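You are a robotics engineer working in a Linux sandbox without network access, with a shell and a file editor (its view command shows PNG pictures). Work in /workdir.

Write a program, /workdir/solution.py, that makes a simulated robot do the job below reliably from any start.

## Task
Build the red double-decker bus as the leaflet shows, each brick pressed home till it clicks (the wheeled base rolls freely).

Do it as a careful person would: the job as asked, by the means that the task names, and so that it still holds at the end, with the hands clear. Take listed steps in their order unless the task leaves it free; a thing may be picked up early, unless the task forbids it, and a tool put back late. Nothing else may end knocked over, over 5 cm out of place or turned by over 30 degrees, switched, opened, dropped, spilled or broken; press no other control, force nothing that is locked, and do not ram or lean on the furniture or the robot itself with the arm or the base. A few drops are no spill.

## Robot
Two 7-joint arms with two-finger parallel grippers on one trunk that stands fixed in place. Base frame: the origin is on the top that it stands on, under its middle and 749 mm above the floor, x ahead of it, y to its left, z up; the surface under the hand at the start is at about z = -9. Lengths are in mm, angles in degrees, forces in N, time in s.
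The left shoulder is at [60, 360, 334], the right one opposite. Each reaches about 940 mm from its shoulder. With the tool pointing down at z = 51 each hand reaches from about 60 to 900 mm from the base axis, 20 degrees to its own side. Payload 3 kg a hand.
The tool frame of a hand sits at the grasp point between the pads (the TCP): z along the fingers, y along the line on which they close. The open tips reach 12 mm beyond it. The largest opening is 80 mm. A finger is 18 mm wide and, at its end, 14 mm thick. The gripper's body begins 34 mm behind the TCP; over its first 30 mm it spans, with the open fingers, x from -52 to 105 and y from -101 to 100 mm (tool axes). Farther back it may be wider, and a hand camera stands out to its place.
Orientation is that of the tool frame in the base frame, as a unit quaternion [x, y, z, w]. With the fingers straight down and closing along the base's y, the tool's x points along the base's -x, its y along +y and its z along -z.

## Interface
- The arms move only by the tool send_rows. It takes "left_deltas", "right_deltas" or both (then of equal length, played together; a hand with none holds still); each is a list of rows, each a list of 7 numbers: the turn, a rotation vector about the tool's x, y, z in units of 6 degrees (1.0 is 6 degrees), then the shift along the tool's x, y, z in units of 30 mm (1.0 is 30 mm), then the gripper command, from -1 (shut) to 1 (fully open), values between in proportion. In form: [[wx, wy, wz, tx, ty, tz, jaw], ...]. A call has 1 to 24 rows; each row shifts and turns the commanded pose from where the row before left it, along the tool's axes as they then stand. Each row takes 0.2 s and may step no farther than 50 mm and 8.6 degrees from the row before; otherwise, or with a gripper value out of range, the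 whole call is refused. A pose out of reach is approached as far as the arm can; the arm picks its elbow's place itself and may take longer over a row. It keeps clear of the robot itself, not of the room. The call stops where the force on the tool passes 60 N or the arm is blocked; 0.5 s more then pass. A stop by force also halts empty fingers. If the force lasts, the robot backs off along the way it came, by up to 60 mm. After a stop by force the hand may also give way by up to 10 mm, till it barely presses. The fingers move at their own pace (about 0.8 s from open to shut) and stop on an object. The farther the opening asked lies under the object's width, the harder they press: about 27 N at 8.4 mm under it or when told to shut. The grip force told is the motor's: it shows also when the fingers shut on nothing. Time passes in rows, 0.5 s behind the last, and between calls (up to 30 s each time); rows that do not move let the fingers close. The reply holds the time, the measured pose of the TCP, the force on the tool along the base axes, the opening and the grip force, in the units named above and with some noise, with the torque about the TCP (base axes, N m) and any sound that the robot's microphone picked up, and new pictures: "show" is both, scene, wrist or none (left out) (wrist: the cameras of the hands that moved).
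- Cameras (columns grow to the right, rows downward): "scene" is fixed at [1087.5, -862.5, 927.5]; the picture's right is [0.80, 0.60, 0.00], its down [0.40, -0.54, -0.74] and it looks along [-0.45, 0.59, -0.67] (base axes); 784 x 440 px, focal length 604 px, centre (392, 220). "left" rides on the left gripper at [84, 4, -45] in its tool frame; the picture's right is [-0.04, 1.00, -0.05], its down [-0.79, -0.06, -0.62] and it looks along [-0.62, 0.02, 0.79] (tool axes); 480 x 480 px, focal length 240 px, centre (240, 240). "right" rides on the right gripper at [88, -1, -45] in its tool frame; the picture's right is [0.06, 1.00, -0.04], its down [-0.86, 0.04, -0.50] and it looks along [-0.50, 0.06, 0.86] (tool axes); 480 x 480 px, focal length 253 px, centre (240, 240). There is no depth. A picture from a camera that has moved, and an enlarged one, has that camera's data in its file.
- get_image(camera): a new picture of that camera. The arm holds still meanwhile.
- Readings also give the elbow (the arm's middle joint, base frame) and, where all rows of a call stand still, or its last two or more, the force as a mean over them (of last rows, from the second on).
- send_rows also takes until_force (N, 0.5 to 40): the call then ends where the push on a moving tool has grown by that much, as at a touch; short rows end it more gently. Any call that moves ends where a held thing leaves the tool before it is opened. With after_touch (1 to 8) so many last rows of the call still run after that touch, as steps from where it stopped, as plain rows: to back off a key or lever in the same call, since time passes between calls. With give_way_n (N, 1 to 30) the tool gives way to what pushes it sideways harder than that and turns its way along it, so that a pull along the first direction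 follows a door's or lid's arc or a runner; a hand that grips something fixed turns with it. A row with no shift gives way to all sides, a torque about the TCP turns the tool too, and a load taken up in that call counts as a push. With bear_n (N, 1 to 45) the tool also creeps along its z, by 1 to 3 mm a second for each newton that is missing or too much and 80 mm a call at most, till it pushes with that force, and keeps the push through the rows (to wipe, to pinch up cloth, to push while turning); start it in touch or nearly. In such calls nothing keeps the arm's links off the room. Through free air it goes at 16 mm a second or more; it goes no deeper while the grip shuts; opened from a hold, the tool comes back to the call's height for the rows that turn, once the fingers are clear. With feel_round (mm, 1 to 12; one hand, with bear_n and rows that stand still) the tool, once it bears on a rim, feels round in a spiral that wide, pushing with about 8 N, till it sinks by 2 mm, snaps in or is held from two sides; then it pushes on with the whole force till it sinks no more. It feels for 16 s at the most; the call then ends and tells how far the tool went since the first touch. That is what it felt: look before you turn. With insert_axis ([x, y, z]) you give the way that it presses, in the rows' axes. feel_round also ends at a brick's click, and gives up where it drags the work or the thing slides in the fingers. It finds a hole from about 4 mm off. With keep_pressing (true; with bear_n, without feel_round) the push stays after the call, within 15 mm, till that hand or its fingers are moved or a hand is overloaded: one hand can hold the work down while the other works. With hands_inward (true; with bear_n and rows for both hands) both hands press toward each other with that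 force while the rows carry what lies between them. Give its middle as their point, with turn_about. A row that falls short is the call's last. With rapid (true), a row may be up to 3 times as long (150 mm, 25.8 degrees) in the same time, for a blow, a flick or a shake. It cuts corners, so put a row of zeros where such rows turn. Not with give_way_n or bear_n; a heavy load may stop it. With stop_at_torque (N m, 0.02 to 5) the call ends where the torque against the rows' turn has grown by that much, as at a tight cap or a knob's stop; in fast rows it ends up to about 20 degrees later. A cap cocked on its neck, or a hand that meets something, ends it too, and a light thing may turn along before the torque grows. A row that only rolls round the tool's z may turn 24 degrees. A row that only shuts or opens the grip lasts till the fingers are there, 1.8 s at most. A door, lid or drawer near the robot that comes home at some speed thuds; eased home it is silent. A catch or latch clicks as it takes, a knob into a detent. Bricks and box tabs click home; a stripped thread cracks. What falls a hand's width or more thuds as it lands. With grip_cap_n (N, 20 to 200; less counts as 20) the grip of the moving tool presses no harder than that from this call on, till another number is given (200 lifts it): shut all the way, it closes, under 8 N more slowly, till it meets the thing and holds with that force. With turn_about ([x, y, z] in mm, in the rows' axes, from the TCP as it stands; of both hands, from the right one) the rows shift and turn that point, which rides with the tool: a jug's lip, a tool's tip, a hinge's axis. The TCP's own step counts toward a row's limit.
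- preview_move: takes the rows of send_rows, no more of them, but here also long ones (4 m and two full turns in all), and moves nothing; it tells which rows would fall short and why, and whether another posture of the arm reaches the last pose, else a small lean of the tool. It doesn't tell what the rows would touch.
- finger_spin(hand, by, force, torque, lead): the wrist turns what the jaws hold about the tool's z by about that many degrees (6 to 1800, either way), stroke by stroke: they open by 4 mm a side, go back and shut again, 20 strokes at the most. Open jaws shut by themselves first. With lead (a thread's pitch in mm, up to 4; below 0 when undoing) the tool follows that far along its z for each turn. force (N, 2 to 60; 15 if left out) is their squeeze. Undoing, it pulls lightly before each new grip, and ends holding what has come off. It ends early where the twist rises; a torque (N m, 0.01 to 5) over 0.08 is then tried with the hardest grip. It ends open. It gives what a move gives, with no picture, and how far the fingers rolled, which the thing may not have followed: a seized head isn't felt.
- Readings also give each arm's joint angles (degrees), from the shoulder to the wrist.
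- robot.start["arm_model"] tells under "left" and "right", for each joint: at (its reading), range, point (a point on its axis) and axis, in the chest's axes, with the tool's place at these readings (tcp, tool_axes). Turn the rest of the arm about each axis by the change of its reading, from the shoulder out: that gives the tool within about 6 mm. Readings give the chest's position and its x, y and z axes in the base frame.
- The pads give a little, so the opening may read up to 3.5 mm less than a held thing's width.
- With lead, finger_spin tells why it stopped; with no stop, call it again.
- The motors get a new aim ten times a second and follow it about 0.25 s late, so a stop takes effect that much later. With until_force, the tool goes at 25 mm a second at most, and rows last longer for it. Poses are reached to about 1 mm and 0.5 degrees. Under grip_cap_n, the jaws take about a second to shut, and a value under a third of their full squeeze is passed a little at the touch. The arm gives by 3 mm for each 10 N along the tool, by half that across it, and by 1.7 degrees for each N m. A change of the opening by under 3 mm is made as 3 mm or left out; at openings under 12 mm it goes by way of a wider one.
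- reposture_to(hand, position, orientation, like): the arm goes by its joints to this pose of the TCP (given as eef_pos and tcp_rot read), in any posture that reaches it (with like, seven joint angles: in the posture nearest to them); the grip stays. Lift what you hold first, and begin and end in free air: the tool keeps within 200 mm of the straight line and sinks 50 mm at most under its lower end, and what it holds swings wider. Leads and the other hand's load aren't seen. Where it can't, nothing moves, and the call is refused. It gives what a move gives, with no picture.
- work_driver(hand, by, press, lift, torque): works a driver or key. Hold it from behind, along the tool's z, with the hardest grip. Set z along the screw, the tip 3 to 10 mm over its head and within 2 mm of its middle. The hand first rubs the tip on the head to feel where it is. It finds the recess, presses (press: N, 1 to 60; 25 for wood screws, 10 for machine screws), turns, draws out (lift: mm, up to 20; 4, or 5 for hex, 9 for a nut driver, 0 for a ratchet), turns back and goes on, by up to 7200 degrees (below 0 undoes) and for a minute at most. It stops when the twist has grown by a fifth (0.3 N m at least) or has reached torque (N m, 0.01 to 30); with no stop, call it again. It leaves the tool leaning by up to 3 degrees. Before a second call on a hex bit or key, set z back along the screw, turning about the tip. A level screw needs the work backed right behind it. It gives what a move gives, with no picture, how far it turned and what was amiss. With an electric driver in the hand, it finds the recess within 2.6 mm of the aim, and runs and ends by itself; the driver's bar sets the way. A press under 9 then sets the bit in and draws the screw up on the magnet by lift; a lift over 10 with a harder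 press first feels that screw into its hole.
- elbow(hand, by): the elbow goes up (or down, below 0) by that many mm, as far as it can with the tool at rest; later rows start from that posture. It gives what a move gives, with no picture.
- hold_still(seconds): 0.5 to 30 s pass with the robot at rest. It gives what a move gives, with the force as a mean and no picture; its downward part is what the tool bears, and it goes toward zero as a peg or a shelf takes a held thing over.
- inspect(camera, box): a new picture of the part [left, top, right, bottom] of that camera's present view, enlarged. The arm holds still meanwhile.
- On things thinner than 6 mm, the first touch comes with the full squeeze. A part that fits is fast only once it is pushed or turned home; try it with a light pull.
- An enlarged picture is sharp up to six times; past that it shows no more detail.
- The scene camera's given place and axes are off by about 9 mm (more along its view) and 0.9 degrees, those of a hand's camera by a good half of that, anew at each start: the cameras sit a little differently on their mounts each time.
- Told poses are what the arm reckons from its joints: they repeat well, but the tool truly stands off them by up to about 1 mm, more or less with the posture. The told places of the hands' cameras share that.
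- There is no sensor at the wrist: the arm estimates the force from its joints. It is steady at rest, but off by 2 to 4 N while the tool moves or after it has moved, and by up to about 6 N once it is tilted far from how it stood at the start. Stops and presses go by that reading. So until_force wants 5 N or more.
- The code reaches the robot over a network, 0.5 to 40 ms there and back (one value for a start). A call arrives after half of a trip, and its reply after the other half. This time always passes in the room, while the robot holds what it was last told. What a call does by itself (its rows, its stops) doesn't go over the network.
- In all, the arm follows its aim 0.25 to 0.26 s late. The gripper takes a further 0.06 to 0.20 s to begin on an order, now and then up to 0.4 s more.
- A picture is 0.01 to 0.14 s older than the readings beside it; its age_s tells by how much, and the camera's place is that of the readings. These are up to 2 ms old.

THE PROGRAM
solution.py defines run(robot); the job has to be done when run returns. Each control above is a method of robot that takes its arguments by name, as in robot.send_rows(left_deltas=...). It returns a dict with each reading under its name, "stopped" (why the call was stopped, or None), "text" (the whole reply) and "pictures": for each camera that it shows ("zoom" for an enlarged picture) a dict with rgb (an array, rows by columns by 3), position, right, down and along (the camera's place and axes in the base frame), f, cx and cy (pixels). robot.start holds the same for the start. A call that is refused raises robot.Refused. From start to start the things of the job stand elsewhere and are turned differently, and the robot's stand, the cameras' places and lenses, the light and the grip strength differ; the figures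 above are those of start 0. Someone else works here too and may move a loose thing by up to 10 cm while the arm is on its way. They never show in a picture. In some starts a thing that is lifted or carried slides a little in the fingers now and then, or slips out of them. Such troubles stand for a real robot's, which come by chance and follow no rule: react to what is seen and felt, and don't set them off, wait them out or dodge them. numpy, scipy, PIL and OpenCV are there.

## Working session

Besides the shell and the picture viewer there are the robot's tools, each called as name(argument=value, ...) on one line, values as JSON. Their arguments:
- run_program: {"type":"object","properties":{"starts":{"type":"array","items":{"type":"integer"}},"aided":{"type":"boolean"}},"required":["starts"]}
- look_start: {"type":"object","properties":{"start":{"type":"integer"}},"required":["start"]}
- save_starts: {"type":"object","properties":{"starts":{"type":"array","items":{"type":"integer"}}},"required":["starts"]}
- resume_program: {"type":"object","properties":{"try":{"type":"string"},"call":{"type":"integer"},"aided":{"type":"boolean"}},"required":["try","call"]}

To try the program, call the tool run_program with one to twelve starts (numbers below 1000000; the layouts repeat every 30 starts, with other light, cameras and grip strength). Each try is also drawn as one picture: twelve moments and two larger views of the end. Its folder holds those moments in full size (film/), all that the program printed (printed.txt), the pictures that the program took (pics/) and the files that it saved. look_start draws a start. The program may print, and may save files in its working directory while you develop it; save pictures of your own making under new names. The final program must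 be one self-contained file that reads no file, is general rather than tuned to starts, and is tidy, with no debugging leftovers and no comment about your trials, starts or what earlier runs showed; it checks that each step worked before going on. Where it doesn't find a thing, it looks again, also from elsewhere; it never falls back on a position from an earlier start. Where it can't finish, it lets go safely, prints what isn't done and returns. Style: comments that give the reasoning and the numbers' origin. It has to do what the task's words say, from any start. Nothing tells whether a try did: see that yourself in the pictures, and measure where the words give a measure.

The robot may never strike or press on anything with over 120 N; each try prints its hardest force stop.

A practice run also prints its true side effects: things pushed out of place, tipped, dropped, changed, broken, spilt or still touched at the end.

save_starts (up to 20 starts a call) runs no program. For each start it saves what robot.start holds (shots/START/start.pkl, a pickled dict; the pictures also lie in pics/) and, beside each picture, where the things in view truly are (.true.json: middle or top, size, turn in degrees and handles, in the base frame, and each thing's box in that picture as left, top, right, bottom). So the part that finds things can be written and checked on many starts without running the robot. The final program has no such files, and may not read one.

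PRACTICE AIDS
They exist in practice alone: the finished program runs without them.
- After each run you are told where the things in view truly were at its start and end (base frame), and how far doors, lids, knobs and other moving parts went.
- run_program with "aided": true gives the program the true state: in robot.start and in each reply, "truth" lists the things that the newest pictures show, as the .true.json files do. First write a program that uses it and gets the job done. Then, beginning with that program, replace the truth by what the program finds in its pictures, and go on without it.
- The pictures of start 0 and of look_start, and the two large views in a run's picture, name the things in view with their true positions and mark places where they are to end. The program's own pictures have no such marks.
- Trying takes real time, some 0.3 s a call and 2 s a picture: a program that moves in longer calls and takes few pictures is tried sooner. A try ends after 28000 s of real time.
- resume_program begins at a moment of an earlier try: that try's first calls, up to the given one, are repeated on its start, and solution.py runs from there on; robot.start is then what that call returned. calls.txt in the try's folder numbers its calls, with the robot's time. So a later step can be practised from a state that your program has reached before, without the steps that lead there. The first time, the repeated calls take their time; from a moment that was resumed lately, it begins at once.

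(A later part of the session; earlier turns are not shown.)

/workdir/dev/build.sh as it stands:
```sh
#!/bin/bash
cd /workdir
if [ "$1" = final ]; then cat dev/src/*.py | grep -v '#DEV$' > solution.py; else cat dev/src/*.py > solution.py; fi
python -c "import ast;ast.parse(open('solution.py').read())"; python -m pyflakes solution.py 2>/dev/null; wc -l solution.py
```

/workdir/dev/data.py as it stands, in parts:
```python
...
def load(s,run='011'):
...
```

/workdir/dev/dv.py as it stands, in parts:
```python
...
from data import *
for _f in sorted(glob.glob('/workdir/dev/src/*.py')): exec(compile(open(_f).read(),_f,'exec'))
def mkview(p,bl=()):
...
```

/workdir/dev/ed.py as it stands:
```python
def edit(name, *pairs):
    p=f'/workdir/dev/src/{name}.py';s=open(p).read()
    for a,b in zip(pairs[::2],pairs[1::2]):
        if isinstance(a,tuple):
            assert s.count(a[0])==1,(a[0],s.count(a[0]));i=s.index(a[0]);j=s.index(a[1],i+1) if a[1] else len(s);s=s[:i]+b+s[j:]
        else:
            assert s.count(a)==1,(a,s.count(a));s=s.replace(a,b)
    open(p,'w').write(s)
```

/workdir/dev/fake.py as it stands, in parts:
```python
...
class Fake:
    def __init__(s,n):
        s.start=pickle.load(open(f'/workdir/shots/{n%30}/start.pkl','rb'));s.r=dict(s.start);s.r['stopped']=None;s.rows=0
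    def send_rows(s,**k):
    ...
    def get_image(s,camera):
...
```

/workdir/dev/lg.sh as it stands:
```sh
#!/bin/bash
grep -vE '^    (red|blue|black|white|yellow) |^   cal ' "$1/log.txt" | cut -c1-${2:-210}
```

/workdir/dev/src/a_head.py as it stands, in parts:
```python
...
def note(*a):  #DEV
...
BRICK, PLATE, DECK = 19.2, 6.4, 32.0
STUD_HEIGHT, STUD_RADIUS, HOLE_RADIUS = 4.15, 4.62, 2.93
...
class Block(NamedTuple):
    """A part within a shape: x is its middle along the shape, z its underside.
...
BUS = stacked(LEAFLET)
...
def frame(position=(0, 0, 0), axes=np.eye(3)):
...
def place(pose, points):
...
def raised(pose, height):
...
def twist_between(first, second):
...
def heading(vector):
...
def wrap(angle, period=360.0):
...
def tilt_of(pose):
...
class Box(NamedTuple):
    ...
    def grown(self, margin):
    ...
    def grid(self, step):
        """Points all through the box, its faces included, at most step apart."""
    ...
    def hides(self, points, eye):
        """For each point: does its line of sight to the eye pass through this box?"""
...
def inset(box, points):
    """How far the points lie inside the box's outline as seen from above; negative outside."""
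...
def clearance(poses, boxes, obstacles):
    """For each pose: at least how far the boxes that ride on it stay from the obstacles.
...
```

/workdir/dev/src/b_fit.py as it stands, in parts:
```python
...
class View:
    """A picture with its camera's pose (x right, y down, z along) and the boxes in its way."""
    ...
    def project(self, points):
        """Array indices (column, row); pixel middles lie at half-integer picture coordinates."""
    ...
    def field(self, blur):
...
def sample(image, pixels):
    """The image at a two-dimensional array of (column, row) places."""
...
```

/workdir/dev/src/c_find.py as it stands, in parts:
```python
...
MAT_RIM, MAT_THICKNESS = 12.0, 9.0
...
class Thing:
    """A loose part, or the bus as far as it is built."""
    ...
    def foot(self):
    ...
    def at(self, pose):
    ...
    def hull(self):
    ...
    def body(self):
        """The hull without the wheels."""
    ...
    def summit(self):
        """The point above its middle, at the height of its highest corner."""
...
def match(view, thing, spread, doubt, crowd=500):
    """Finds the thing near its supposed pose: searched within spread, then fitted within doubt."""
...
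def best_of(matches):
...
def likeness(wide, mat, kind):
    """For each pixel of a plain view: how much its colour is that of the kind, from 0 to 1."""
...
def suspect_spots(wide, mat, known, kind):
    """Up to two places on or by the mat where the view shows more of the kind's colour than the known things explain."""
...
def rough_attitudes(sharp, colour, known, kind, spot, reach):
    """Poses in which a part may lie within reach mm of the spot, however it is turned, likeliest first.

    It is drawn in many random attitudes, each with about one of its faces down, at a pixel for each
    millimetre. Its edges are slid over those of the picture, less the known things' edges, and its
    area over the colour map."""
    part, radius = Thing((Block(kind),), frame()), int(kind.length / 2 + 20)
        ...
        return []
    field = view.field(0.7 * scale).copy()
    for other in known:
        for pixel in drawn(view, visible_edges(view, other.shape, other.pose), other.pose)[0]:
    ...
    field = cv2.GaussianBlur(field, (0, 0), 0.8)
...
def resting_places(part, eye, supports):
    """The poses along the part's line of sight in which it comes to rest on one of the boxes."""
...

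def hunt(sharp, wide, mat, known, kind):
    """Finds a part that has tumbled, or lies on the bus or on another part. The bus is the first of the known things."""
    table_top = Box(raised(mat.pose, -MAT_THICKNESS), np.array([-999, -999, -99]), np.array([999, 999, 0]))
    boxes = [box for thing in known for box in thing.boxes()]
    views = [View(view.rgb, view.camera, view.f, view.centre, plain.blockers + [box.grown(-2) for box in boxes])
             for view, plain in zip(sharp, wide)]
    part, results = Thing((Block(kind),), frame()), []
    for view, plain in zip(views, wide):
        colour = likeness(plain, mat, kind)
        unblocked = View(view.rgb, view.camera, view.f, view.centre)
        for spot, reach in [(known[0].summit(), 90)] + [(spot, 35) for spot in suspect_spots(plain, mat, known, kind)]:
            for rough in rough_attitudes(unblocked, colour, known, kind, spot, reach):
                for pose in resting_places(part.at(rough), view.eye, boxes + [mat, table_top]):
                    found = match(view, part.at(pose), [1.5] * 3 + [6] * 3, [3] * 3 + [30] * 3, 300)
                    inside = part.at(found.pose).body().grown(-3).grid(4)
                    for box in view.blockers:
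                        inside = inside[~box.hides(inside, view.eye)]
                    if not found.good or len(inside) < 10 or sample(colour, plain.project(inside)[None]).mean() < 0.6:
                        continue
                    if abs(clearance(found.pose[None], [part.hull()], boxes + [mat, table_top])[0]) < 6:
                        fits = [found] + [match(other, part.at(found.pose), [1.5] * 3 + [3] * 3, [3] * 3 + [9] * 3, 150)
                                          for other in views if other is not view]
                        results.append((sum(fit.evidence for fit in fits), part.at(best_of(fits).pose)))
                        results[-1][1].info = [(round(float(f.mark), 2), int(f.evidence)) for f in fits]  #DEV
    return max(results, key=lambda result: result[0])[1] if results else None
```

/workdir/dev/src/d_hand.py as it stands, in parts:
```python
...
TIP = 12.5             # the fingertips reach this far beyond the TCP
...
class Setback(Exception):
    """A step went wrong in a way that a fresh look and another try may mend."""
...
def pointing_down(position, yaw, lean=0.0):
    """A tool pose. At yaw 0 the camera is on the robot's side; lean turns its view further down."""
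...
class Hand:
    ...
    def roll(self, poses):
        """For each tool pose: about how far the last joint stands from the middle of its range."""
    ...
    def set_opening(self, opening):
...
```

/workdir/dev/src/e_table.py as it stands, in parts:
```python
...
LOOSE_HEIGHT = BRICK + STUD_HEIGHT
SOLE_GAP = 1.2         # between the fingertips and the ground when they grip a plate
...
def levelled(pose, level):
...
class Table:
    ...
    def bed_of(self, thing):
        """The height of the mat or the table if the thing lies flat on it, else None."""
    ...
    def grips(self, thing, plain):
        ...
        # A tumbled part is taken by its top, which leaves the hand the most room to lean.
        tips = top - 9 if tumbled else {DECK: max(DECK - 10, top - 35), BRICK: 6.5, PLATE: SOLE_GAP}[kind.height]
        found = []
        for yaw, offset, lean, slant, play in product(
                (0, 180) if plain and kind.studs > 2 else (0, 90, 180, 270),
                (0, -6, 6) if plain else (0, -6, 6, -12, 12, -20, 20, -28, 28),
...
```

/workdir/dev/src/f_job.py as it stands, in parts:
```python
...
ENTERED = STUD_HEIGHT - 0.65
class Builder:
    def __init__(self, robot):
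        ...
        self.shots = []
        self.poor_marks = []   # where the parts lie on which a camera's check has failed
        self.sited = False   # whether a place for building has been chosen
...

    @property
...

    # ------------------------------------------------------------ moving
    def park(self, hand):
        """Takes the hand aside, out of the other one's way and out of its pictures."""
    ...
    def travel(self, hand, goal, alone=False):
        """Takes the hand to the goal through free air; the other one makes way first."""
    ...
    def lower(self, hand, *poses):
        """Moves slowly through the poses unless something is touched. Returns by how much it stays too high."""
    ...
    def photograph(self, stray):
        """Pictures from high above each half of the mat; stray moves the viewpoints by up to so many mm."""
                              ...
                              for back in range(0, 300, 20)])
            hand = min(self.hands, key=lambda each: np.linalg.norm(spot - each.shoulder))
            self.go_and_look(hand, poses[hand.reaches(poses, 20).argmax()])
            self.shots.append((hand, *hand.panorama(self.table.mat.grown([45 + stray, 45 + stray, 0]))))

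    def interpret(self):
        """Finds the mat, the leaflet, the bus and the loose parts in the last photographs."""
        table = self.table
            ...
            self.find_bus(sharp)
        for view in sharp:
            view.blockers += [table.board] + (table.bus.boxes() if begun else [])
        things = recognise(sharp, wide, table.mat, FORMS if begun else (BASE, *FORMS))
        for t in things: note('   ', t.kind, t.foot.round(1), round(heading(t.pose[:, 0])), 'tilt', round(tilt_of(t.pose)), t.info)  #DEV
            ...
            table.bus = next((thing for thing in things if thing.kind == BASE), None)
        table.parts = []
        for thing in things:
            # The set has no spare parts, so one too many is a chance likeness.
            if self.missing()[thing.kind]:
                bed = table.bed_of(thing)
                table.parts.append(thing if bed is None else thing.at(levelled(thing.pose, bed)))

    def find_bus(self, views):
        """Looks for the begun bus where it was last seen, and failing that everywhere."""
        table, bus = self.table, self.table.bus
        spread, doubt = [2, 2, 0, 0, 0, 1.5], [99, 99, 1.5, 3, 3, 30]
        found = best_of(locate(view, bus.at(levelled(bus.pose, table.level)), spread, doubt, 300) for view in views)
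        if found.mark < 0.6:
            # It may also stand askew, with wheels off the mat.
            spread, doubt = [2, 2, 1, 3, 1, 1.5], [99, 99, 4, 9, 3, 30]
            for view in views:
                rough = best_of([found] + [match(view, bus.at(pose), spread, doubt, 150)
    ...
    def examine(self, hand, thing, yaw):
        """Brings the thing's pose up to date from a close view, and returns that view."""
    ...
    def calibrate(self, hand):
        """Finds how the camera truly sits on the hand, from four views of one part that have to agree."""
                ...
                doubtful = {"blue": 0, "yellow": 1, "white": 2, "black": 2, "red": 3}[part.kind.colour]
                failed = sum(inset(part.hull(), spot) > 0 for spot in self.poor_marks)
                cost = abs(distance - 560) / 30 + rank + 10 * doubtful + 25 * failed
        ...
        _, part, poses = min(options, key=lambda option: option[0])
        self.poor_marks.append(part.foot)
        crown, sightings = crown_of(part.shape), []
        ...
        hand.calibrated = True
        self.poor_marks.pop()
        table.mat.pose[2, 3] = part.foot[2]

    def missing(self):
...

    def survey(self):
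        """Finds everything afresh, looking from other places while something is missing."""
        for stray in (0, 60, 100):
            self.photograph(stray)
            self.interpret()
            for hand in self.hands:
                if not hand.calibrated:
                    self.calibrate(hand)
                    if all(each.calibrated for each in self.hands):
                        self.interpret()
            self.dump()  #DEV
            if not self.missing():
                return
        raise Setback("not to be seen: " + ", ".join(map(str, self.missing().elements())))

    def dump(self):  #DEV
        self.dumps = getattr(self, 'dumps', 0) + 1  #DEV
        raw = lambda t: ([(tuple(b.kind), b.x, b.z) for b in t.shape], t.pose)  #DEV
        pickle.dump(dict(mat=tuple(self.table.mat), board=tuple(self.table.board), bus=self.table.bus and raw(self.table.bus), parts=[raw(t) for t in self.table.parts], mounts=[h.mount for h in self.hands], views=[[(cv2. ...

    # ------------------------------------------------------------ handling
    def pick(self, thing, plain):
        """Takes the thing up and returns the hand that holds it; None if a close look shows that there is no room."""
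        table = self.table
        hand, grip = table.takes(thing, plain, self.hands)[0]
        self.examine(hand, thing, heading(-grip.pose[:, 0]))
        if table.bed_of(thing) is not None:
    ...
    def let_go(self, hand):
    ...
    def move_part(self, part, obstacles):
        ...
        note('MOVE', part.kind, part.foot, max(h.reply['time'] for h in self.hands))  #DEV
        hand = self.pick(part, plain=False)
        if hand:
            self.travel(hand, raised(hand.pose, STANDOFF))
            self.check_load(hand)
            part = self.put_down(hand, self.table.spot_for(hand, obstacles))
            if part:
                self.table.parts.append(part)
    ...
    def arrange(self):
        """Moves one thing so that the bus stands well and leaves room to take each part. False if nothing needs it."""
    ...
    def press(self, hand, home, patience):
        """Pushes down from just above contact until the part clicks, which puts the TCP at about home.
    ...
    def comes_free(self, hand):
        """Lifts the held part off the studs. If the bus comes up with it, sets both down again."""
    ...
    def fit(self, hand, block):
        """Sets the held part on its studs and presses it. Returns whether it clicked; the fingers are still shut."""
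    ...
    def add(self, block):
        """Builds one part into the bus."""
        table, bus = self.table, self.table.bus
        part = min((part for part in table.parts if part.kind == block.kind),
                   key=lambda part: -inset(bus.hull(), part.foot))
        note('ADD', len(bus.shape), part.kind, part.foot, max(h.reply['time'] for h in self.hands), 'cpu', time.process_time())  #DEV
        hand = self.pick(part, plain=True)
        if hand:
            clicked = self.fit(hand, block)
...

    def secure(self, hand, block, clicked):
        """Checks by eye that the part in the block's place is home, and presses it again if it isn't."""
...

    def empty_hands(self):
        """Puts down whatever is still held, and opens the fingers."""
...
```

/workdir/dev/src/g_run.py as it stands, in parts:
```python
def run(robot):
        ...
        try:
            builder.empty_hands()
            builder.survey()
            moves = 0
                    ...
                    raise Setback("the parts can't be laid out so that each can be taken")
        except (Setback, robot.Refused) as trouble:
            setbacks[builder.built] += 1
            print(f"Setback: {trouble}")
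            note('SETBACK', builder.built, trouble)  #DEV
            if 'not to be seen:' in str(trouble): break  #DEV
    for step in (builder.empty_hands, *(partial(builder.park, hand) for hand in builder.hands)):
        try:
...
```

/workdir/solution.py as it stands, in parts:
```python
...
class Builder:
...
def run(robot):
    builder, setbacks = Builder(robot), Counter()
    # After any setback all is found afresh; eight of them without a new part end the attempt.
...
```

View /workdir/dev/h1.png

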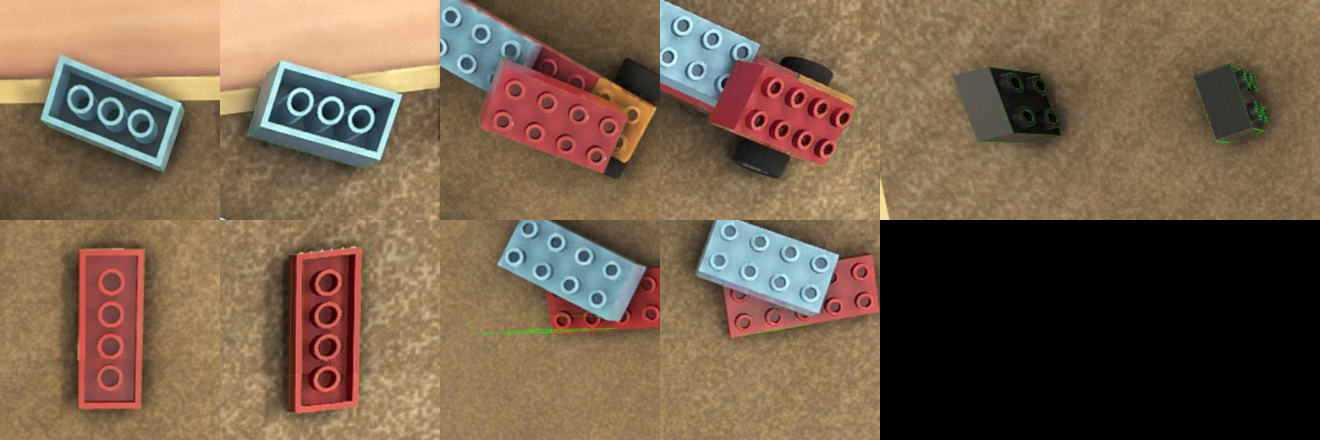

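```bash
cd /workdir/dev; cat > e4.py <<'EOF'
from ed import edit
edit('c_find', ("def hunt(sharp", None), '''def hunt(sharp, wide, mat, known, kind):
    """Finds a part that has tumbled, or lies on another one or on the bus, which is the first of the known things."""
    boxes = [box for thing in known for box in thing.boxes()]
    supports = boxes + [mat, Box(raised(mat.pose, -MAT_THICKNESS), mat.low, mat.high).grown([500, 500, 0])]
    views = [View(view.rgb, view.camera, view.f, view.centre, plain.blockers + [box.grown(-2) for box in boxes])
             for view, plain in zip(sharp, wide)]
    part, results = Thing((Block(kind),), frame()), []
    for view, plain in zip(views, wide):
        colour = likeness(plain, mat, kind)
        areas = [(known[0].summit(), 90)] + [(spot, 35) for spot in suspect_spots(plain, mat, known, kind)]
        for pose in [pose for spot, reach in areas for rough in rough_attitudes(view, colour, known, kind, spot, reach)
                     for pose in resting_places(part.at(rough), view.eye, supports)]:
            found = match(view, part.at(pose), [1.5] * 3 + [6] * 3, [3] * 3 + [30] * 3, 300)
            inside = part.at(found.pose).body().grown(-3).grid(4)
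            for box in view.blockers:
                inside = inside[~box.hides(inside, view.eye)]
            # Any long straight edge resembles a plate seen edge on. A true match also has
            # the right colour, rests on something, and is borne out by each view that shows it.
            if (found.good and len(inside) > 10 and sample(colour, plain.project(inside)[None]).mean() > 0.6
                    and abs(clearance(found.pose[None], part.boxes(), supports)[0]) < 6):
                fits = [match(other, part.at(found.pose), [1.5] * 3 + [3] * 3, [3] * 3 + [9] * 3, 150) for other in views]
                if not any(0 < fit.mark < 0.45 for fit in fits):
                    results.append((sum(fit.evidence for fit in fits), part.at(best_of(fits).pose)))
                    results[-1][1].info = [(round(float(f.mark), 2), int(f.evidence)) for f in fits]  #DEV
    return max(results, key=lambda result: result[0])[1] if results else None
''',
'''    field = view.field(0.7 * scale).copy()
''', '''    field, view.blockers = view.field(0.7 * scale).copy(), []
''')
edit('e_table', '''        tips = top - 9 if tumbled else {DECK: max(DECK - 10, top - 35), BRICK: 6.5, PLATE: SOLE_GAP}[kind.height]
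''', '''        tips = top - 9 if tumbled else {DECK: max(DECK - 10, top - 35), BRICK: 6.5, PLATE: SOLE_GAP}[kind.height]
        if sole[2, 3] > self.level + LOOSE_HEIGHT:
            tips = max(tips, 3)   # clear of the studs that it lies on
''')
edit('f_job',
'''    def interpret(self):
        """Finds the mat, the leaflet, the bus and the loose parts in the last photographs."""''',
'''    def interpret(self, thorough=False):
        """Finds the mat, the leaflet, the bus and the loose parts in the last photographs; if thorough, tumbled ones too."""''',
'''        for view in sharp:
            view.blockers += [table.board] + (table.bus.boxes() if begun else [])
''', '''        for view, plain in zip(sharp, wide):
            plain.blockers += [table.board]
            view.blockers += [table.board] + (table.bus.boxes() if begun else [])
''',
("        table.parts = []\n        for thing in things:", "    def find_bus("), '''        table.parts = []
        for thing in things:
            self.register(thing)
        if thorough and table.bus:
            # Long parts first, since a short one also fits the end of a long one.
            for kind in sorted(self.missing().elements(), key=lambda kind: -kind.studs):
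                self.register(hunt(sharp, wide, table.mat, [table.bus, *table.parts], kind))
                note('   hunt', kind, 'still missing', self.missing()[kind], table.parts and (table.parts[-1].foot, tilt_of(table.parts[-1].pose)))  #DEV

    def register(self, part):
        # The set has no spare parts, so one too many is a chance likeness.
        if part and self.missing()[part.kind]:
            bed = self.table.bed_of(part)
            self.table.parts.append(part if bed is None else part.at(levelled(part.pose, bed)))

''',
("    def survey(self):", "    def dump(self)"), '''    def survey(self):
        """Finds everything afresh, looking from other places while something is missing."""
        for stray in (0, 60, 100):
            self.photograph(stray)
            if not all(hand.calibrated for hand in self.hands):
                self.interpret()
                for hand in self.hands:
                    if not hand.calibrated:
                        self.calibrate(hand)
            self.interpret(thorough=stray > 0)
            self.dump()  #DEV
            if not self.missing():
                break
        if self.built < 2 and (self.missing().total() > 2 or not self.built):
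            # With so much amiss before anything is built, a camera's check may have gone wrong.
            self.forget_calibration()
            raise Setback("not to be seen: " + ", ".join(map(str, self.missing().elements())))
        if tilt_of(self.table.bus.pose) > 2:
            self.examine(self.nearest_hand(self.table.bus.foot), self.table.bus, heading(self.table.bus.pose[:, 1]))

    def forget_calibration(self):
        self.table.mat.pose[2, 3] = 0
        for hand in self.hands:
            hand.mount, hand.calibrated = hand.told_mount, False

''',
'''        self.poor_marks.pop()
''', '',
"self.poor_marks = []   # where the parts lie on which a camera's check has failed", "self.marks = []      # the hands whose cameras were checked, each with the place of the part used",
"failed = sum(inset(part.hull(), spot) > 0 for spot in self.poor_marks)", "failed = sum(inset(part.hull(), spot) > 0 for other, spot in self.marks if other is hand)",
"self.poor_marks.append(part.foot)", "self.marks.append((hand, part.foot))",
"            hand = min(self.hands, key=lambda each: np.linalg.norm(spot - each.shoulder))\n", "            hand = self.nearest_hand(spot)\n",
'''    # ------------------------------------------------------------ moving
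''', '''    def build(self):
        """Takes stock and builds on until the bus is whole."""
        self.empty_hands()
        self.survey()
        self.finish_last_part()
        for _ in range(3 * len(BUS)):
            if self.built == len(BUS):
                return
            if not self.arrange():
                self.add(BUS[self.built])
        raise Setback("the parts can't be laid out so that each can be taken")

    # ------------------------------------------------------------ moving
    def nearest_hand(self, point):
        return min(self.hands, key=lambda hand: np.linalg.norm(point - hand.shoulder))

''',
'''        hand = self.pick(part, plain=False)
        if hand:
''', '''        hand = self.pick(part, plain=False)
        if hand:
            if part.foot[2] > self.table.level + DECK - 3 and not self.comes_free(hand):
                self.let_go(hand)
                raise Setback(f"the {part.kind} sticks to the bus where it doesn't belong")
''',
("        part = min((part for part in table.parts if part.kind == block.kind),", "        note('ADD'"),
'''        part = min((part for part in table.parts if part.kind == block.kind),
                   key=lambda part: -inset(bus.hull(), part.foot), default=None)
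        if part is None:
            raise Setback(f"no {block.kind} is to be seen")
''',
("    def secure(self", "    def empty_hands"), '''    def finish_last_part(self):
        """Presses the next part home if a setback has left it lying in its place."""
        table, block = self.table, BUS[self.built]
        seat = place(table.bus.pose, [block.x, 0, block.z + STUD_HEIGHT / 2])
        for part in table.parts:
            askew = wrap(heading(part.pose[:, 0]) - heading(table.bus.pose[:, 0]), 90 if part.kind.studs == 2 else 180)
            if part.kind == block.kind and np.linalg.norm(part.foot - seat) < 5 and abs(askew) < 6:
                table.parts.remove(part)
                self.secure(self.nearest_hand(seat), block, clicked=False)
                return

    def secure(self, hand, block, clicked):
        """Checks by eye that the part in the block's place is home, and presses it again if it isn't."""
        bus, home = self.table.bus, False
        bus.shape += (block,)
        try:
            for presses in range(3):
                part, off = self.off_seat(hand)
                note('   CHECK', clicked, off)  #DEV
                in_line = np.linalg.norm(off[:2]) < (4 if clicked else 2)
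                # A part that is flush after two more full presses is home even if its click went unheard.
                home = in_line and off[2] < 2 and (clicked or presses == 2)
                if home:
                    return
                if not clicked and (not in_line or presses and off[2] > ENTERED):
                    self.table.parts.append(part)   # it only lies on the studs, and will be taken off again
                    return
                clicked |= self.press_with_fingertips(hand, off[2])
            raise Setback(f"the {block.kind} didn't click home")
        finally:
            if not home:
                bus.shape = bus.shape[:-1]

    def off_seat(self, hand):
        """The newest part as seen from the side, and the twist by which it is off its place."""
        bus = self.table.bus
        *older, block = bus.shape
        view, seat = self.examine(hand, bus, heading(bus.pose[:, 1])), frame([block.x, 0, block.z])
        part = Thing((Block(block.kind),), bus.pose @ seat)
        found = match(view, part, [1, 1, 2, 2, 2, 1], [9] * 6, 300)
        if not found.good:
            raise Setback(f"the {block.kind} isn't in its place")
        view.blockers.append(part.at(found.pose).hull())
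        rest = match(view, Thing(tuple(older), bus.pose), [1, 1, 1, 0, 0, 0.5], [9, 9, 3, 1, 1, 3], 200)
        note('   marks', found.mark, rest.mark)  #DEV
        return part.at(found.pose), twist_between((rest.pose if rest.good else bus.pose) @ seat, found.pose)

    def press_with_fingertips(self, hand, proud):
        """Presses on the newest part from above, for when it slides in the grip before it clicks."""
        bus, block = self.table.bus, self.table.bus.shape[-1]
        homes = np.array([levelled(bus.pose, bus.foot[2]) @ pointing_down([block.x, 0, block.top + STUD_HEIGHT + TIP], yaw)
                          for yaw in (0, 180)])
        home = homes[abs(hand.roll(homes)).argmin()]
        hand.set_opening(0)
        self.travel(hand, raised(home, 15))
        self.lower(hand, raised(home, max(proud, 0) + 2.5))
        return self.press(hand, home[:3, 3], patience=24)[1]

''')
edit('g_run', ("            builder.empty_hands()\n            builder.survey()", "        except (Setback, robot.Refused) as trouble:\n            setbacks"), "            builder.build()\n",
"            if 'not to be seen:' in str(trouble): break  #DEV\n", "            if sum(setbacks.values()) > 7: break  #DEV\n")
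EOF
PYTHONPATH=. python e4.py; ./build.sh; ls exp; python --version; tail -2 ../runs/022_start23/calls.txt | cut -c1-200;  tail -1 ../runs/022_start14/calls.txt | cut -c1-200;  tail -1 ../runs/022_start24/calls.txt | cut -c1-200; grep -l "start.pkl" exp/*
```

```text
1873 solution.py
land.py
posture.py
scr.py
Python 3.13.15
391 599.4 s inspect
392 612.8 s get_image
372 602.8 s get_image
414 688.6 s get_image
```

```bash
cd /workdir/dev; cat > mkres.py <<'EOF'
"""mkres.py SURVEY.pkl [built]: solution.py that resumes with the state of that survey"""
import sys, pickle, glob, numpy as np
p=sys.argv[1];d=pickle.load(open(p,'rb'));n=int(p.split('start')[1].split('/')[0])
s=pickle.load(open(f'/workdir/shots/{n%30}/start.pkl','rb'))
L=lambda a:'np.array(%r)'%np.asarray(a).tolist()
src=''.join(open(f).read() for f in sorted(glob.glob('/workdir/dev/src/*.py')))
built=int(sys.argv[2]) if len(sys.argv)>2 else len(d['bus'][0])
pre=f'''
class Proxy:
    def __init__(s, r):
        s.r = r; s.start = dict(r.hold_still(seconds=0.5))
        s.start['pictures'] = {{c: r.get_image(camera=c)['pictures'][c] for c in ('scene', 'left', 'right')}}
        s.start['arm_model'] = { {k:{'point':[list(map(float,s['arm_model'][k]['point'][0]))]} for k in ('left','right')} }
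    def __getattr__(s, k): return getattr(s.r, k)
def Resumed(robot):
    b = Builder(Proxy(robot)); t = b.table
    t.mat = Box({', '.join(map(L,d['mat']))}); t.board = Box({', '.join(map(L,d['board']))})
    t.bus = Thing(BUS[:{built}], {L(d['bus'][1])}); b.sited = True
    for h, m in zip(b.hands, [{', '.join(map(L,d['mounts']))}]): h.mount, h.calibrated = m, True
    return b
'''
open('/workdir/solution.py','w').write(src.replace('Builder(robot), Counter()','Resumed(robot), Counter()')+pre)
EOF
python mkres.py ../runs/022_start23/survey3.pkl; python -m pyflakes ../solution.py
```

```text
python3.13: No module named pyflakes
```

resume_program(try="022_start23", call=392)

```text
start 23: the program ran to its end; ended at 1601 s after 589 calls; force stops 2, the hardest at 91 N; side effects: bus is still touched; picture: runs/023_start23/film.png
truly, at the start (base frame, mm): black wheeled base middle [475.0, 74.0, 22.0], turned -86.0 degrees; red two-by-four brick middle [696.0, 33.0, 15.0], turned -20.0 degrees; red two-by-four brick middle [644.0, -396.0, 11.0], turned 54.0 degrees; yellow two-by-two brick middle [336.0, -297.0, 15.0], turned -17.0 degrees; black two-by-two brick middle [413.0, -246.0, 15.0], turned -80.0 degrees; light blue two-by-four brick middle [551.0, -148.0, 15.0], turned 164.0 degrees; light blue two-by-four brick middle [671.0, -142.0, 15.0], turned -136.0 degrees; white two-by-three building plate middle [378.0, -125.0, 9.0], turned -130.0 degrees; white two-by-four building plate middle [570.0, -347.0, 9.0], turned 54.0 degrees; white two-by-three building plate middle [616.0, -259.0, 9.0], turned 75.0 degrees; red two-by-four brick middle [734.0, 226.0, 15.0], turned -105.0 degrees; red two-by-four brick middle [485.0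, -328.0, 15.0], turned -146.0 degrees; black two-by-two brick middle [542.0, 1.0, 15.0], turned -43.0 degrees; light blue two-by-four brick middle [567.0, 302.0, 15.0], turned -15.0 degrees; red two-by-two brick middle [422.0, 171.0, 15.0], turned 165.0 degrees; light blue two-by-four brick middle [483.0, 251.0, 15.0], turned -50.0 degrees
truly, at the end (base frame, mm): black wheeled base middle [493.0, 46.0, 22.0], turned -130.0 degrees; red two-by-four brick middle [504.0, 58.0, 47.0], turned 50.0 degrees; yellow two-by-two brick middle [535.0, 95.0, 47.0], turned 140.0 degrees; black two-by-two brick middle [401.0, -230.0, 15.0], turned -130.0 degrees; light blue two-by-four brick middle [467.0, -262.0, 15.0], turned -160.0 degrees; light blue two-by-four brick middle [568.0, -128.0, 15.0], turned -176.0 degrees; white two-by-three building plate middle [373.0, -143.0, 9.0], turned -131.0 degrees; white two-by-four building plate middle [570.0, -347.0, 9.0], turned 54.0 degrees; white two-by-three building plate middle [627.0, -291.0, 9.0], turned 80.0 degrees; red two-by-four brick middle [702.0, 201.0, 15.0], turned -106.0 degrees; red two-by-four brick middle [646.0, 86.0, 15.0], turned -175.0 degrees; black two-by-two brick middle [452.0, -3.0, 67.0], turned 50.0 degrees; light blue two-by-four brick middle [567.0, 302.0, 15.0], turned -15.0 degrees; red two-by-two brick middle [422.0, 171.0, 15.0], turned 165.0 degrees; light blue two-by-four brick middle [483.0, 33.0, 67.0], turned -130.0 degrees; red two-by-five building plate middle [602.0, -41.0, 9.0], turned 85.0 degrees
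Setback: the red 2x5 plate met something as it was put down
Setback: the blue 2x4 brick met something as it was put down
Setback: the blue 2x4 brick met something as it was put down
Setback: the right hand didn't get where it was sent (out of reach)
Setback: the right hand didn't get where it was sent (out of reach)
Setback: the right hand didn't get where it was sent (out of reach)
Setback: the right hand didn't get where it was sent (out of reach)
Setback: the right hand didn't get where it was sent (out of reach)
Setback: the right hand didn't get where it was sent (out of reach)
Setback: the right hand didn't get where it was sent (stopped in row 19 (right hand): the force on the tool passed its limit at 91 N (the readings are from after the stop); the commanded pose is now the measured one)
Not done. Still to be built in: blue 2x4 brick, white 2x3 plate, white 2x4 plate, white 2x3 plate, red 2x4 brick, red 2x4 brick, black 2x2 brick, blue 2x4 brick, red 2x2 brick, blue 2x4 brick, red 2x5 plate, red 2x5 plate
```

```bash
cd /workdir; dev/lg.sh runs/023_start23 200 | grep -v "^mat\|straighten" | head -130
```

```text
   find_bus 0.62 [480.37  29.74   3.75] 50.19 0.12 was [480.07  29.73   3.58]
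   find_bus 0.64 [479.9   29.52   3.73] 50.15 0.12 was [480.37  29.74   3.75]
   hunt red 2x5 plate still missing 1 (array([578.03, 175.37,  14.53]), np.float64(178.10568078820532))
   hunt red 2x5 plate still missing 0 (array([518.74,  60.14,  74.14]), np.float64(20.656917449962883))
   hunt blue 2x4 brick still missing 0 (array([403.51,  86.62,  25.86]), np.float64(179.58769048500338))
   hunt red 2x4 brick still missing 1 (array([403.51,  86.62,  25.86]), np.float64(179.58769048500338))
   hunt black 2x2 brick still missing 0 (array([ 409.37, -251.05,   18.16]), np.float64(90.55770862085312))
   find_bus 0.65 [480.31  29.46   3.87] 50.23 0.27 was [479.9   29.52   3.73]
   hunt red 2x5 plate still missing 1 (array([578.15, 175.6 ,  15.36]), np.float64(178.47134233373382))
   hunt red 2x5 plate still missing 0 (array([518.45,  60.8 ,  76.96]), np.float64(22.718289004237384))
   hunt blue 2x4 brick still missing 0 (array([403.89,  86.59,  26.74]), np.float64(179.64440187385082))
   hunt red 2x4 brick still missing 1 (array([403.89,  86.59,  26.74]), np.float64(179.64440187385082))
   hunt black 2x2 brick still missing 0 (array([ 409.34, -251.61,   17.73]), np.float64(90.37679934789342))
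MOVE red 2x5 plate [518.45  60.8   76.96] 709.2
   examine left red 2x5 plate mark 0.65 change [16.32  0.52 -0.74  0.77 -0.77 -0.11] z 79.0 tilt 23.29
   hover left yaw 0 lean 23.29 open 40.6 cost -5.65 mark 0.68 [-0.5  -0.02  0.39 -0.93  0.7   0.06]
   shut short -3.26 z 92.08 err [ 0.56 -0.3  -1.16] 30.2 49.5 [-2.1 -0.5  1. ] 755.7
   free? 0.18 [-9.04 -3.25 -0.13 -0.75  5.28  0.56]
   load mark 0.7 [-1.11  0.49 -5.75  1.6  -1.81 -0.27] sd [0.14 0.03 0.08 0.14 0.08 0.08]
      stopped 763.2 stopped in row 7 (left hand): the force on the tool changed by as much as was asked; the commanded pose now li [636.8  86.   36.9] [-1.6 -0.7  3.1] 24.1
   put red 2x5 plate [637.67  86.03   3.32] -175.22 tipped 0.0 lean 1.34 short 13.98 [-1.6 -0.9  2.5] [  31.6   41.1   -6.1  105.8    4.7   32.9 -151.9]
SETBACK 6 the red 2x5 plate met something as it was put down
   find_bus 0.81 [494.08  46.26   4.05] 50.11 0.18 was [480.31  29.46   3.87]
   find_bus 0.82 [493.95  46.66   4.14] 50.13 0.32 was [494.08  46.26   4.05]
   hunt red 2x5 plate still missing 1 (array([578.47, 176.04,  12.45]), np.float64(176.26760808212913))
   hunt red 2x5 plate still missing 0 (array([565.2 , 161.98,  33.38]), np.float64(120.37049634026415))
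   hunt blue 2x4 brick still missing 0 (array([403.67,  87.06,  26.1 ]), np.float64(179.4845134708099))
   hunt black 2x2 brick still missing 0 (array([ 409.48, -250.75,   18.15]), np.float64(90.47493172866949))
MOVE blue 2x4 brick [579.11 -61.38   5.82] 814.3
   examine right blue 2x4 brick mark 0.93 change [ 1.97  1.09  6.34  2.19 -1.59 -0.06] z 8.45 tilt 16.45
   hover right yaw 90 lean 16.45 open 72.6 cost -7.25 mark 0.94 [-0.26  0.49 -0.08  0.18  0.   -0.04]
   shut short 0.51 z 27.18 err [-0.31 -0.07  0.51] 62.6 49.1 [ 1.1  0.1 -0.4] 858.6
   load mark 0.85 [-0.09 -0.21  0.08 -0.24  0.05  0.05] sd [0.03 0.12 0.07 0.13 0.12 0.18]
      stopped 865.2 stopped in row 7 (right hand): the force on the tool changed by as much as was asked; the commanded pose now l [579.6 -68.6  33.8] [ 0.6 -0.3  0.5] 62.6
   put blue 2x4 brick [579.68 -68.76   3.32] 20.0 tipped 0.0 lean 0.24 short 11.26 [ 0.6 -0.3  0.2] [  6.2  39.3  22.1 114.4 -27.3  31.2 -62.5]
SETBACK 6 the blue 2x4 brick met something as it was put down
   find_bus 0.82 [493.84  46.26   3.95] 50.13 0.17 was [493.95  46.66   4.14]
   find_bus 0.83 [494.11  46.03   3.98] 50.14 0.16 was [493.84  46.26   3.95]
   hunt red 2x5 plate still missing 1 (array([578.41, 175.38,  14.29]), np.float64(178.82486817242668))
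   hunt red 2x5 plate still missing 1 (array([578.41, 175.38,  14.29]), np.float64(178.82486817242668))
   hunt blue 2x4 brick still missing 0 (array([403.83,  86.54,  26.16]), np.float64(179.578642611479))
   hunt black 2x2 brick still missing 0 (array([ 409.43, -251.47,   17.86]), np.float64(90.52517952445206))
   find_bus 0.81 [493.51  45.62   2.36] 49.95 0.12 was [494.11  46.03   3.98]
   hunt red 2x5 plate still missing 1 (array([578.56, 175.92,  11.9 ]), np.float64(179.55942028554333))
   hunt red 2x5 plate still missing 0 (array([574.15, 164.69,  26.24]), np.float64(175.43369148499093))
   hunt blue 2x4 brick still missing 0 (array([403.65,  87.62,  24.69]), np.float64(179.74408443192982))
   hunt black 2x2 brick still missing 0 (array([ 409.53, -250.41,   18.66]), np.float64(90.5483848454988))
MOVE blue 2x4 brick [582.29 -67.42   5.16] 964.6
   examine right blue 2x4 brick mark 0.89 change [-1.1  -0.96  6.65  0.63  1.82  0.35] z 7.92 tilt 14.54
   hover right yaw 90 lean 14.54 open 72.6 cost -7.25 mark 0.92 [-0.    0.02  0.1   0.15 -0.09 -0.07]
   shut short -0.33 z 26.18 err [-0.06  0.04 -0.13] 62.6 48.7 [ 0.1  0.8 -0.2] 1009.2
   load mark 0.83 [-0.12 -0.06  0.03 -0.16  0.17 -0.12] sd [0.03 0.12 0.07 0.13 0.12 0.19]
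      stopped 1015.1 stopped in row 7 (right hand): the force on the tool changed by as much as was asked; the commanded pose now l [579.  -68.7  32.6] [ 1.1  0.4 -0.4] 62.6
   put blue 2x4 brick [578.94 -68.99   3.32] 19.83 tipped 0.0 lean 0.13 short 11.01 [ 1.1  0.3 -0.3] [ -2.5  42.3  30.8 113.7 -38.   33.9 -55.7]
SETBACK 6 the blue 2x4 brick met something as it was put down
   find_bus 0.82 [494.01  46.2    4.18] 50.13 0.24 was [493.51  45.62   2.36]
   find_bus 0.82 [493.93  46.25   3.98] 50.12 0.08 was [494.01  46.2    4.18]
   hunt red 2x5 plate still missing 1 (array([578.26, 175.71,  13.94]), np.float64(179.39873411209513))
   hunt red 2x5 plate still missing 1 (array([578.26, 175.71,  13.94]), np.float64(179.39873411209513))
   hunt blue 2x4 brick still missing 0 (array([403.77,  87.09,  25.17]), np.float64(179.63083844552557))
   hunt black 2x2 brick still missing 0 (array([ 409.43, -250.84,   18.31]), np.float64(90.57042405152092))
   find_bus 0.82 [493.93  45.92   4.05] 50.1 0.12 was [493.93  46.25   3.98]
   hunt red 2x5 plate still missing 0 (array([578.37, 175.29,  15.08]), np.float64(177.26016763542805))
   hunt blue 2x4 brick still missing 1 (array([403.67,  86.33,  26.11]), np.float64(179.746977172187))
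   hunt blue 2x4 brick still missing 0 (array([579.05, -68.58,  11.53]), np.float64(15.4722406307698))
   hunt black 2x2 brick still missing 0 (array([ 409.62, -250.49,   19.2 ]), np.float64(90.50910954226238))
MOVE blue 2x4 brick [579.05 -68.58  11.53] 1113.8
   examine right blue 2x4 brick mark 0.89 change [-0.1  -0.02 -0.33  0.31  1.26  0.25] z 7.86 tilt 14.21
   hover right yaw 90 lean 14.21 open 72.6 cost -7.25 mark 0.93 [-0.35  0.43  0.09  0.16 -0.05 -0.03]
   shut short -0.0 z 26.28 err [-0.51 -0.17 -0.  ] 62.6 48.0 [ 0.3 -0.4 -0.5] 1159.6
   load mark 0.84 [-0.14  0.03  0.31 -0.13  0.38 -0.09] sd [0.03 0.12 0.06 0.13 0.12 0.18]
   put blue 2x4 brick [ 567.85 -128.05    3.32] 4.36 tipped 0.0 lean 0.53 short 0.85 [ 1.6 -0.3  2.4] [ -6.7  38.9  28.3 121.2 -39.   28.3 -43.2]
MOVE black 2x2 brick [ 409.62 -250.49   19.2 ] 1166.8
   examine left black 2x2 brick mark 0.91 change [ 0.22  0.13  0.87 -0.37 -0.18  0.29] z 16.0 tilt 90.14
   hover left yaw 90 lean 15.14 open 40.6 cost 0.66 mark 0.92 [-0.03  0.4   0.07 -0.18 -0.06  0.08]
   shut short -0.14 z 34.78 err [ 0.13  0.2  -0.04] 30.7 49.5 [-0.9  0.   3. ] 1184.2
   load mark 0.87 [ 0.07  0.22 -0.05 -0.22 -0.04 -0.17] sd [0.05 0.03 0.18 0.26 0.12 0.1 ]
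   put black 2x2 brick [ 399.93 -231.77    3.32] -130.49 tipped 20.0 lean 54.97 short 0.12 [ 0.4 -0.8  3.5] [ 66.8  73.1  13.   51.1 -55.2  96.6 -41.1]
   find_bus 0.83 [493.95  46.3    4.21] 50.14 0.2 was [493.93  45.92   4.05]
   find_bus 0.83 [494.3   45.96   4.17] 50.14 0.13 was [493.95  46.3    4.21]
   hunt red 2x5 plate still missing 0 (array([578.47, 175.3 ,  15.67]), np.float64(177.36495471637966))
   hunt blue 2x4 brick still missing 0 (array([403.48,  87.45,  24.93]), np.float64(179.76943292206218))
MOVE blue 2x4 brick [403.48  87.45  24.93] 1242.8
   examine right blue 2x4 brick mark 0.93 change [ 0.13  0.56 -1.56  0.09  0.12 -0.  ] z 23.17 tilt 179.87
   hover right yaw 0 lean 19.8 open 40.6 cost 50.02 mark 0.92 [-0.2   0.23  0.03  0.38 -0.09  0.04]
   shut short 0.23 z 28.18 err [-0.45  1.48  2.23] 31.0 49.5 [0.8 1.8 4.6] 1283.4
   load mark 0.73 [ 1.05  1.47 -4.08 -1.38 -4.47 -3.02] sd [0.07 0.05 0.09 0.18 0.14 0.09]
   put blue 2x4 brick [ 438.55 -164.78    3.32] -10.57 tipped 64.0 lean 104.49 short -0.3 [ 1.  -3.6 -2.3] [ -35.3   73.2   50.7   94.8   16.2  115.5 -121.1]
      heard thud 1294.0
   find_bus 0.82 [494.23  46.21   4.05] 50.13 0.21 was [494.3   45.96   4.17]
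   find_bus 0.82 [494.02  46.05   3.84] 50.18 0.21 was [494.23  46.21   4.05]
   hunt red 2x5 plate still missing 0 (array([578.14, 175.53,  14.7 ]), np.float64(178.73446740194532))
   hunt blue 2x4 brick still missing 0 (array([ 405.16, -126.09,   31.63]), np.float64(173.64171383177137))
   hunt white 2x3 plate still missing 1 (array([ 405.16, -126.09,   31.63]), np.float64(173.64171383177137))
   find_bus 0.82 [494.    46.11   4.2 ] 50.11 0.09 was [494.02  46.05   3.84]
   hunt red 2x5 plate still missing 0 (array([578.34, 175.5 ,  15.32]), np.float64(178.59801540384044))
   hunt blue 2x4 brick still missing 0 (array([ 405.33, -126.07,   30.78]), np.float64(168.2412922508293))
   hunt white 2x3 plate still missing 0 (array([ 370.03, -115.6 ,   43.29]), np.float64(81.80536086300513))
MOVE blue 2x4 brick [ 405.33 -126.07   30.78] 1398.7
   examine right blue 2x4 brick mark 0.95 change [ 0.07  0.11 -0.88 -1.17 -0.37  0.05] z 28.33 tilt 168.67
   hover right yaw 0 lean 26.33 open 40.6 cost 44.35 mark 0.94 [ 0.68 -0.13 -0.25  0.09  0.02  0.13]
   shut short -0.47 z 27.98 err [ 0.55 -0.65 -0.37] 31.0 48.5 [ 2.1  0.3 -0.3] 1443.6
   load mark 0.89 [ 0.09 -0.01 -0.01 -0.47  0.03  0.53] sd [0.13 0.03 0.03 0.12 0.04 0.05]
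   put blue 2x4 brick [ 455.78 -237.01    3.32] 5.47 tipped 94.0 lean 71.28 short 0.04 [ 2.1 -2.  -1.6] [ 30.7  53.  -20.5  94.9  19.2 108.2  -6. ]
   find_bus 0.82 [493.52  46.04   4.24] 50.11 0.16 was [494.    46.11   4.2 ]
   find_bus 0.77 [493.83  45.41   2.93] 50.0 0.41 was [493.52  46.04   4.24]
   hunt red 2x5 plate still missing 0 (array([578.19, 174.88,  13.95]), np.float64(179.32094019915428))
   hunt blue 2x4 brick still missing 0 (array([ 459.69, -235.7 ,   38.91]), np.float64(90.24098419825111))
MOVE blue 2x4 brick [ 459.69 -235.7    38.91] 1507.1
   examine right blue 2x4 brick mark 0.73 change [ 3.96  0.96  0.49  0.51 -0.26 -0.14] z 31.64 tilt 89.98
   hover right yaw 180 lean 21.98 open 40.6 cost -1.0 mark 0.76 [-0.28 -0.07  0.08 -0.06 -0.03 -0.09]
   shut short -0.26 z 65.78 err [-0.23 -0.4  -0.26] 30.7 48.8 [-1.2 -0.3 -1.2] 1548.0
   free? 0.0 [0. 0. 0. 0. 0. 0.]
   load mark 0.78 [-0.06 -0.08  0.19 -0.08  0.13  0.04] sd [0.05 0.03 0.13 0.25 0.13 0.08]
   put blue 2x4 brick [ 468.55 -261.58    3.32] -160.14 tipped 14.0 lean 54.17 short 0.61 [ 3.5 -0.8 -1.2] [-119.5  -64.   128.4   99.    31.8   97.2  -30.5]
MOVE red 2x5 plate [578.19 174.88  13.95] 1557.2
   examine right red 2x5 plate mark 0.86 change [ 0.26 -0.06 -0.05  0.67 -0.07  0.13] z 10.67 tilt 179.93
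   hover right yaw 180 lean 16.38 open 40.6 cost 26.97 mark 0.9 [-0.92  0.2   0.34 -0.05 -0.   -0.04]
   shut short 0.48 z 19.88 err [-0.22  0.04  0.48] 30.4 49.0 [ 0.4 -0.5  0.5] 1582.4
   load mark 0.92 [-0.55 -1.24 -0.56 -0.56 -0.11  1.29] sd [0.17 0.02 0.05 0.12 0.04 0.05]
   miss [ 55.7  -99.71  66.28 -72.18  31.75  23.53] [ 604.03 -201.86  117.33] [ 31.5  77.7   0.8  26.3 -10.9 126.8 -10.7]
SETBACK 6 the right hand didn't get where it was sent (out of reach)
   miss [  52.52 -100.03   63.37  -71.07   31.42   23.1 ] [ 604.03 -201.86  117.33] [ 31.1  77.5   0.8  26.6 -10.2 127.1 -10.2]
SETBACK 6 the right hand didn't get where it was sent (out of reach)
   miss [ 49.98 -99.95  61.51 -70.75  31.29  22.49] [ 604.03 -201.86  117.33] [ 31.1  79.9   0.2  22.3  -9.7 129.4 -10.1]
SETBACK 6 the right hand didn't get where it was sent (out of reach)
   miss [  48.04 -100.47   59.71  -70.05   31.06   22.39] [ 604.03 -201.86  117.33] [ 30.8  80.1   0.4  22.   -9.3 129.9  -9.7]
SETBACK 6 the right hand didn't get where it was sent (out of reach)
   miss [  45.24 -100.73   54.97  -68.76   30.49   21.68] [ 604.03 -201.86  117.33] [ 30.4  77.8   0.   26.4  -8.  128.6  -8.6]
SETBACK 6 the right hand didn't get where it was sent (out of reach)
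```

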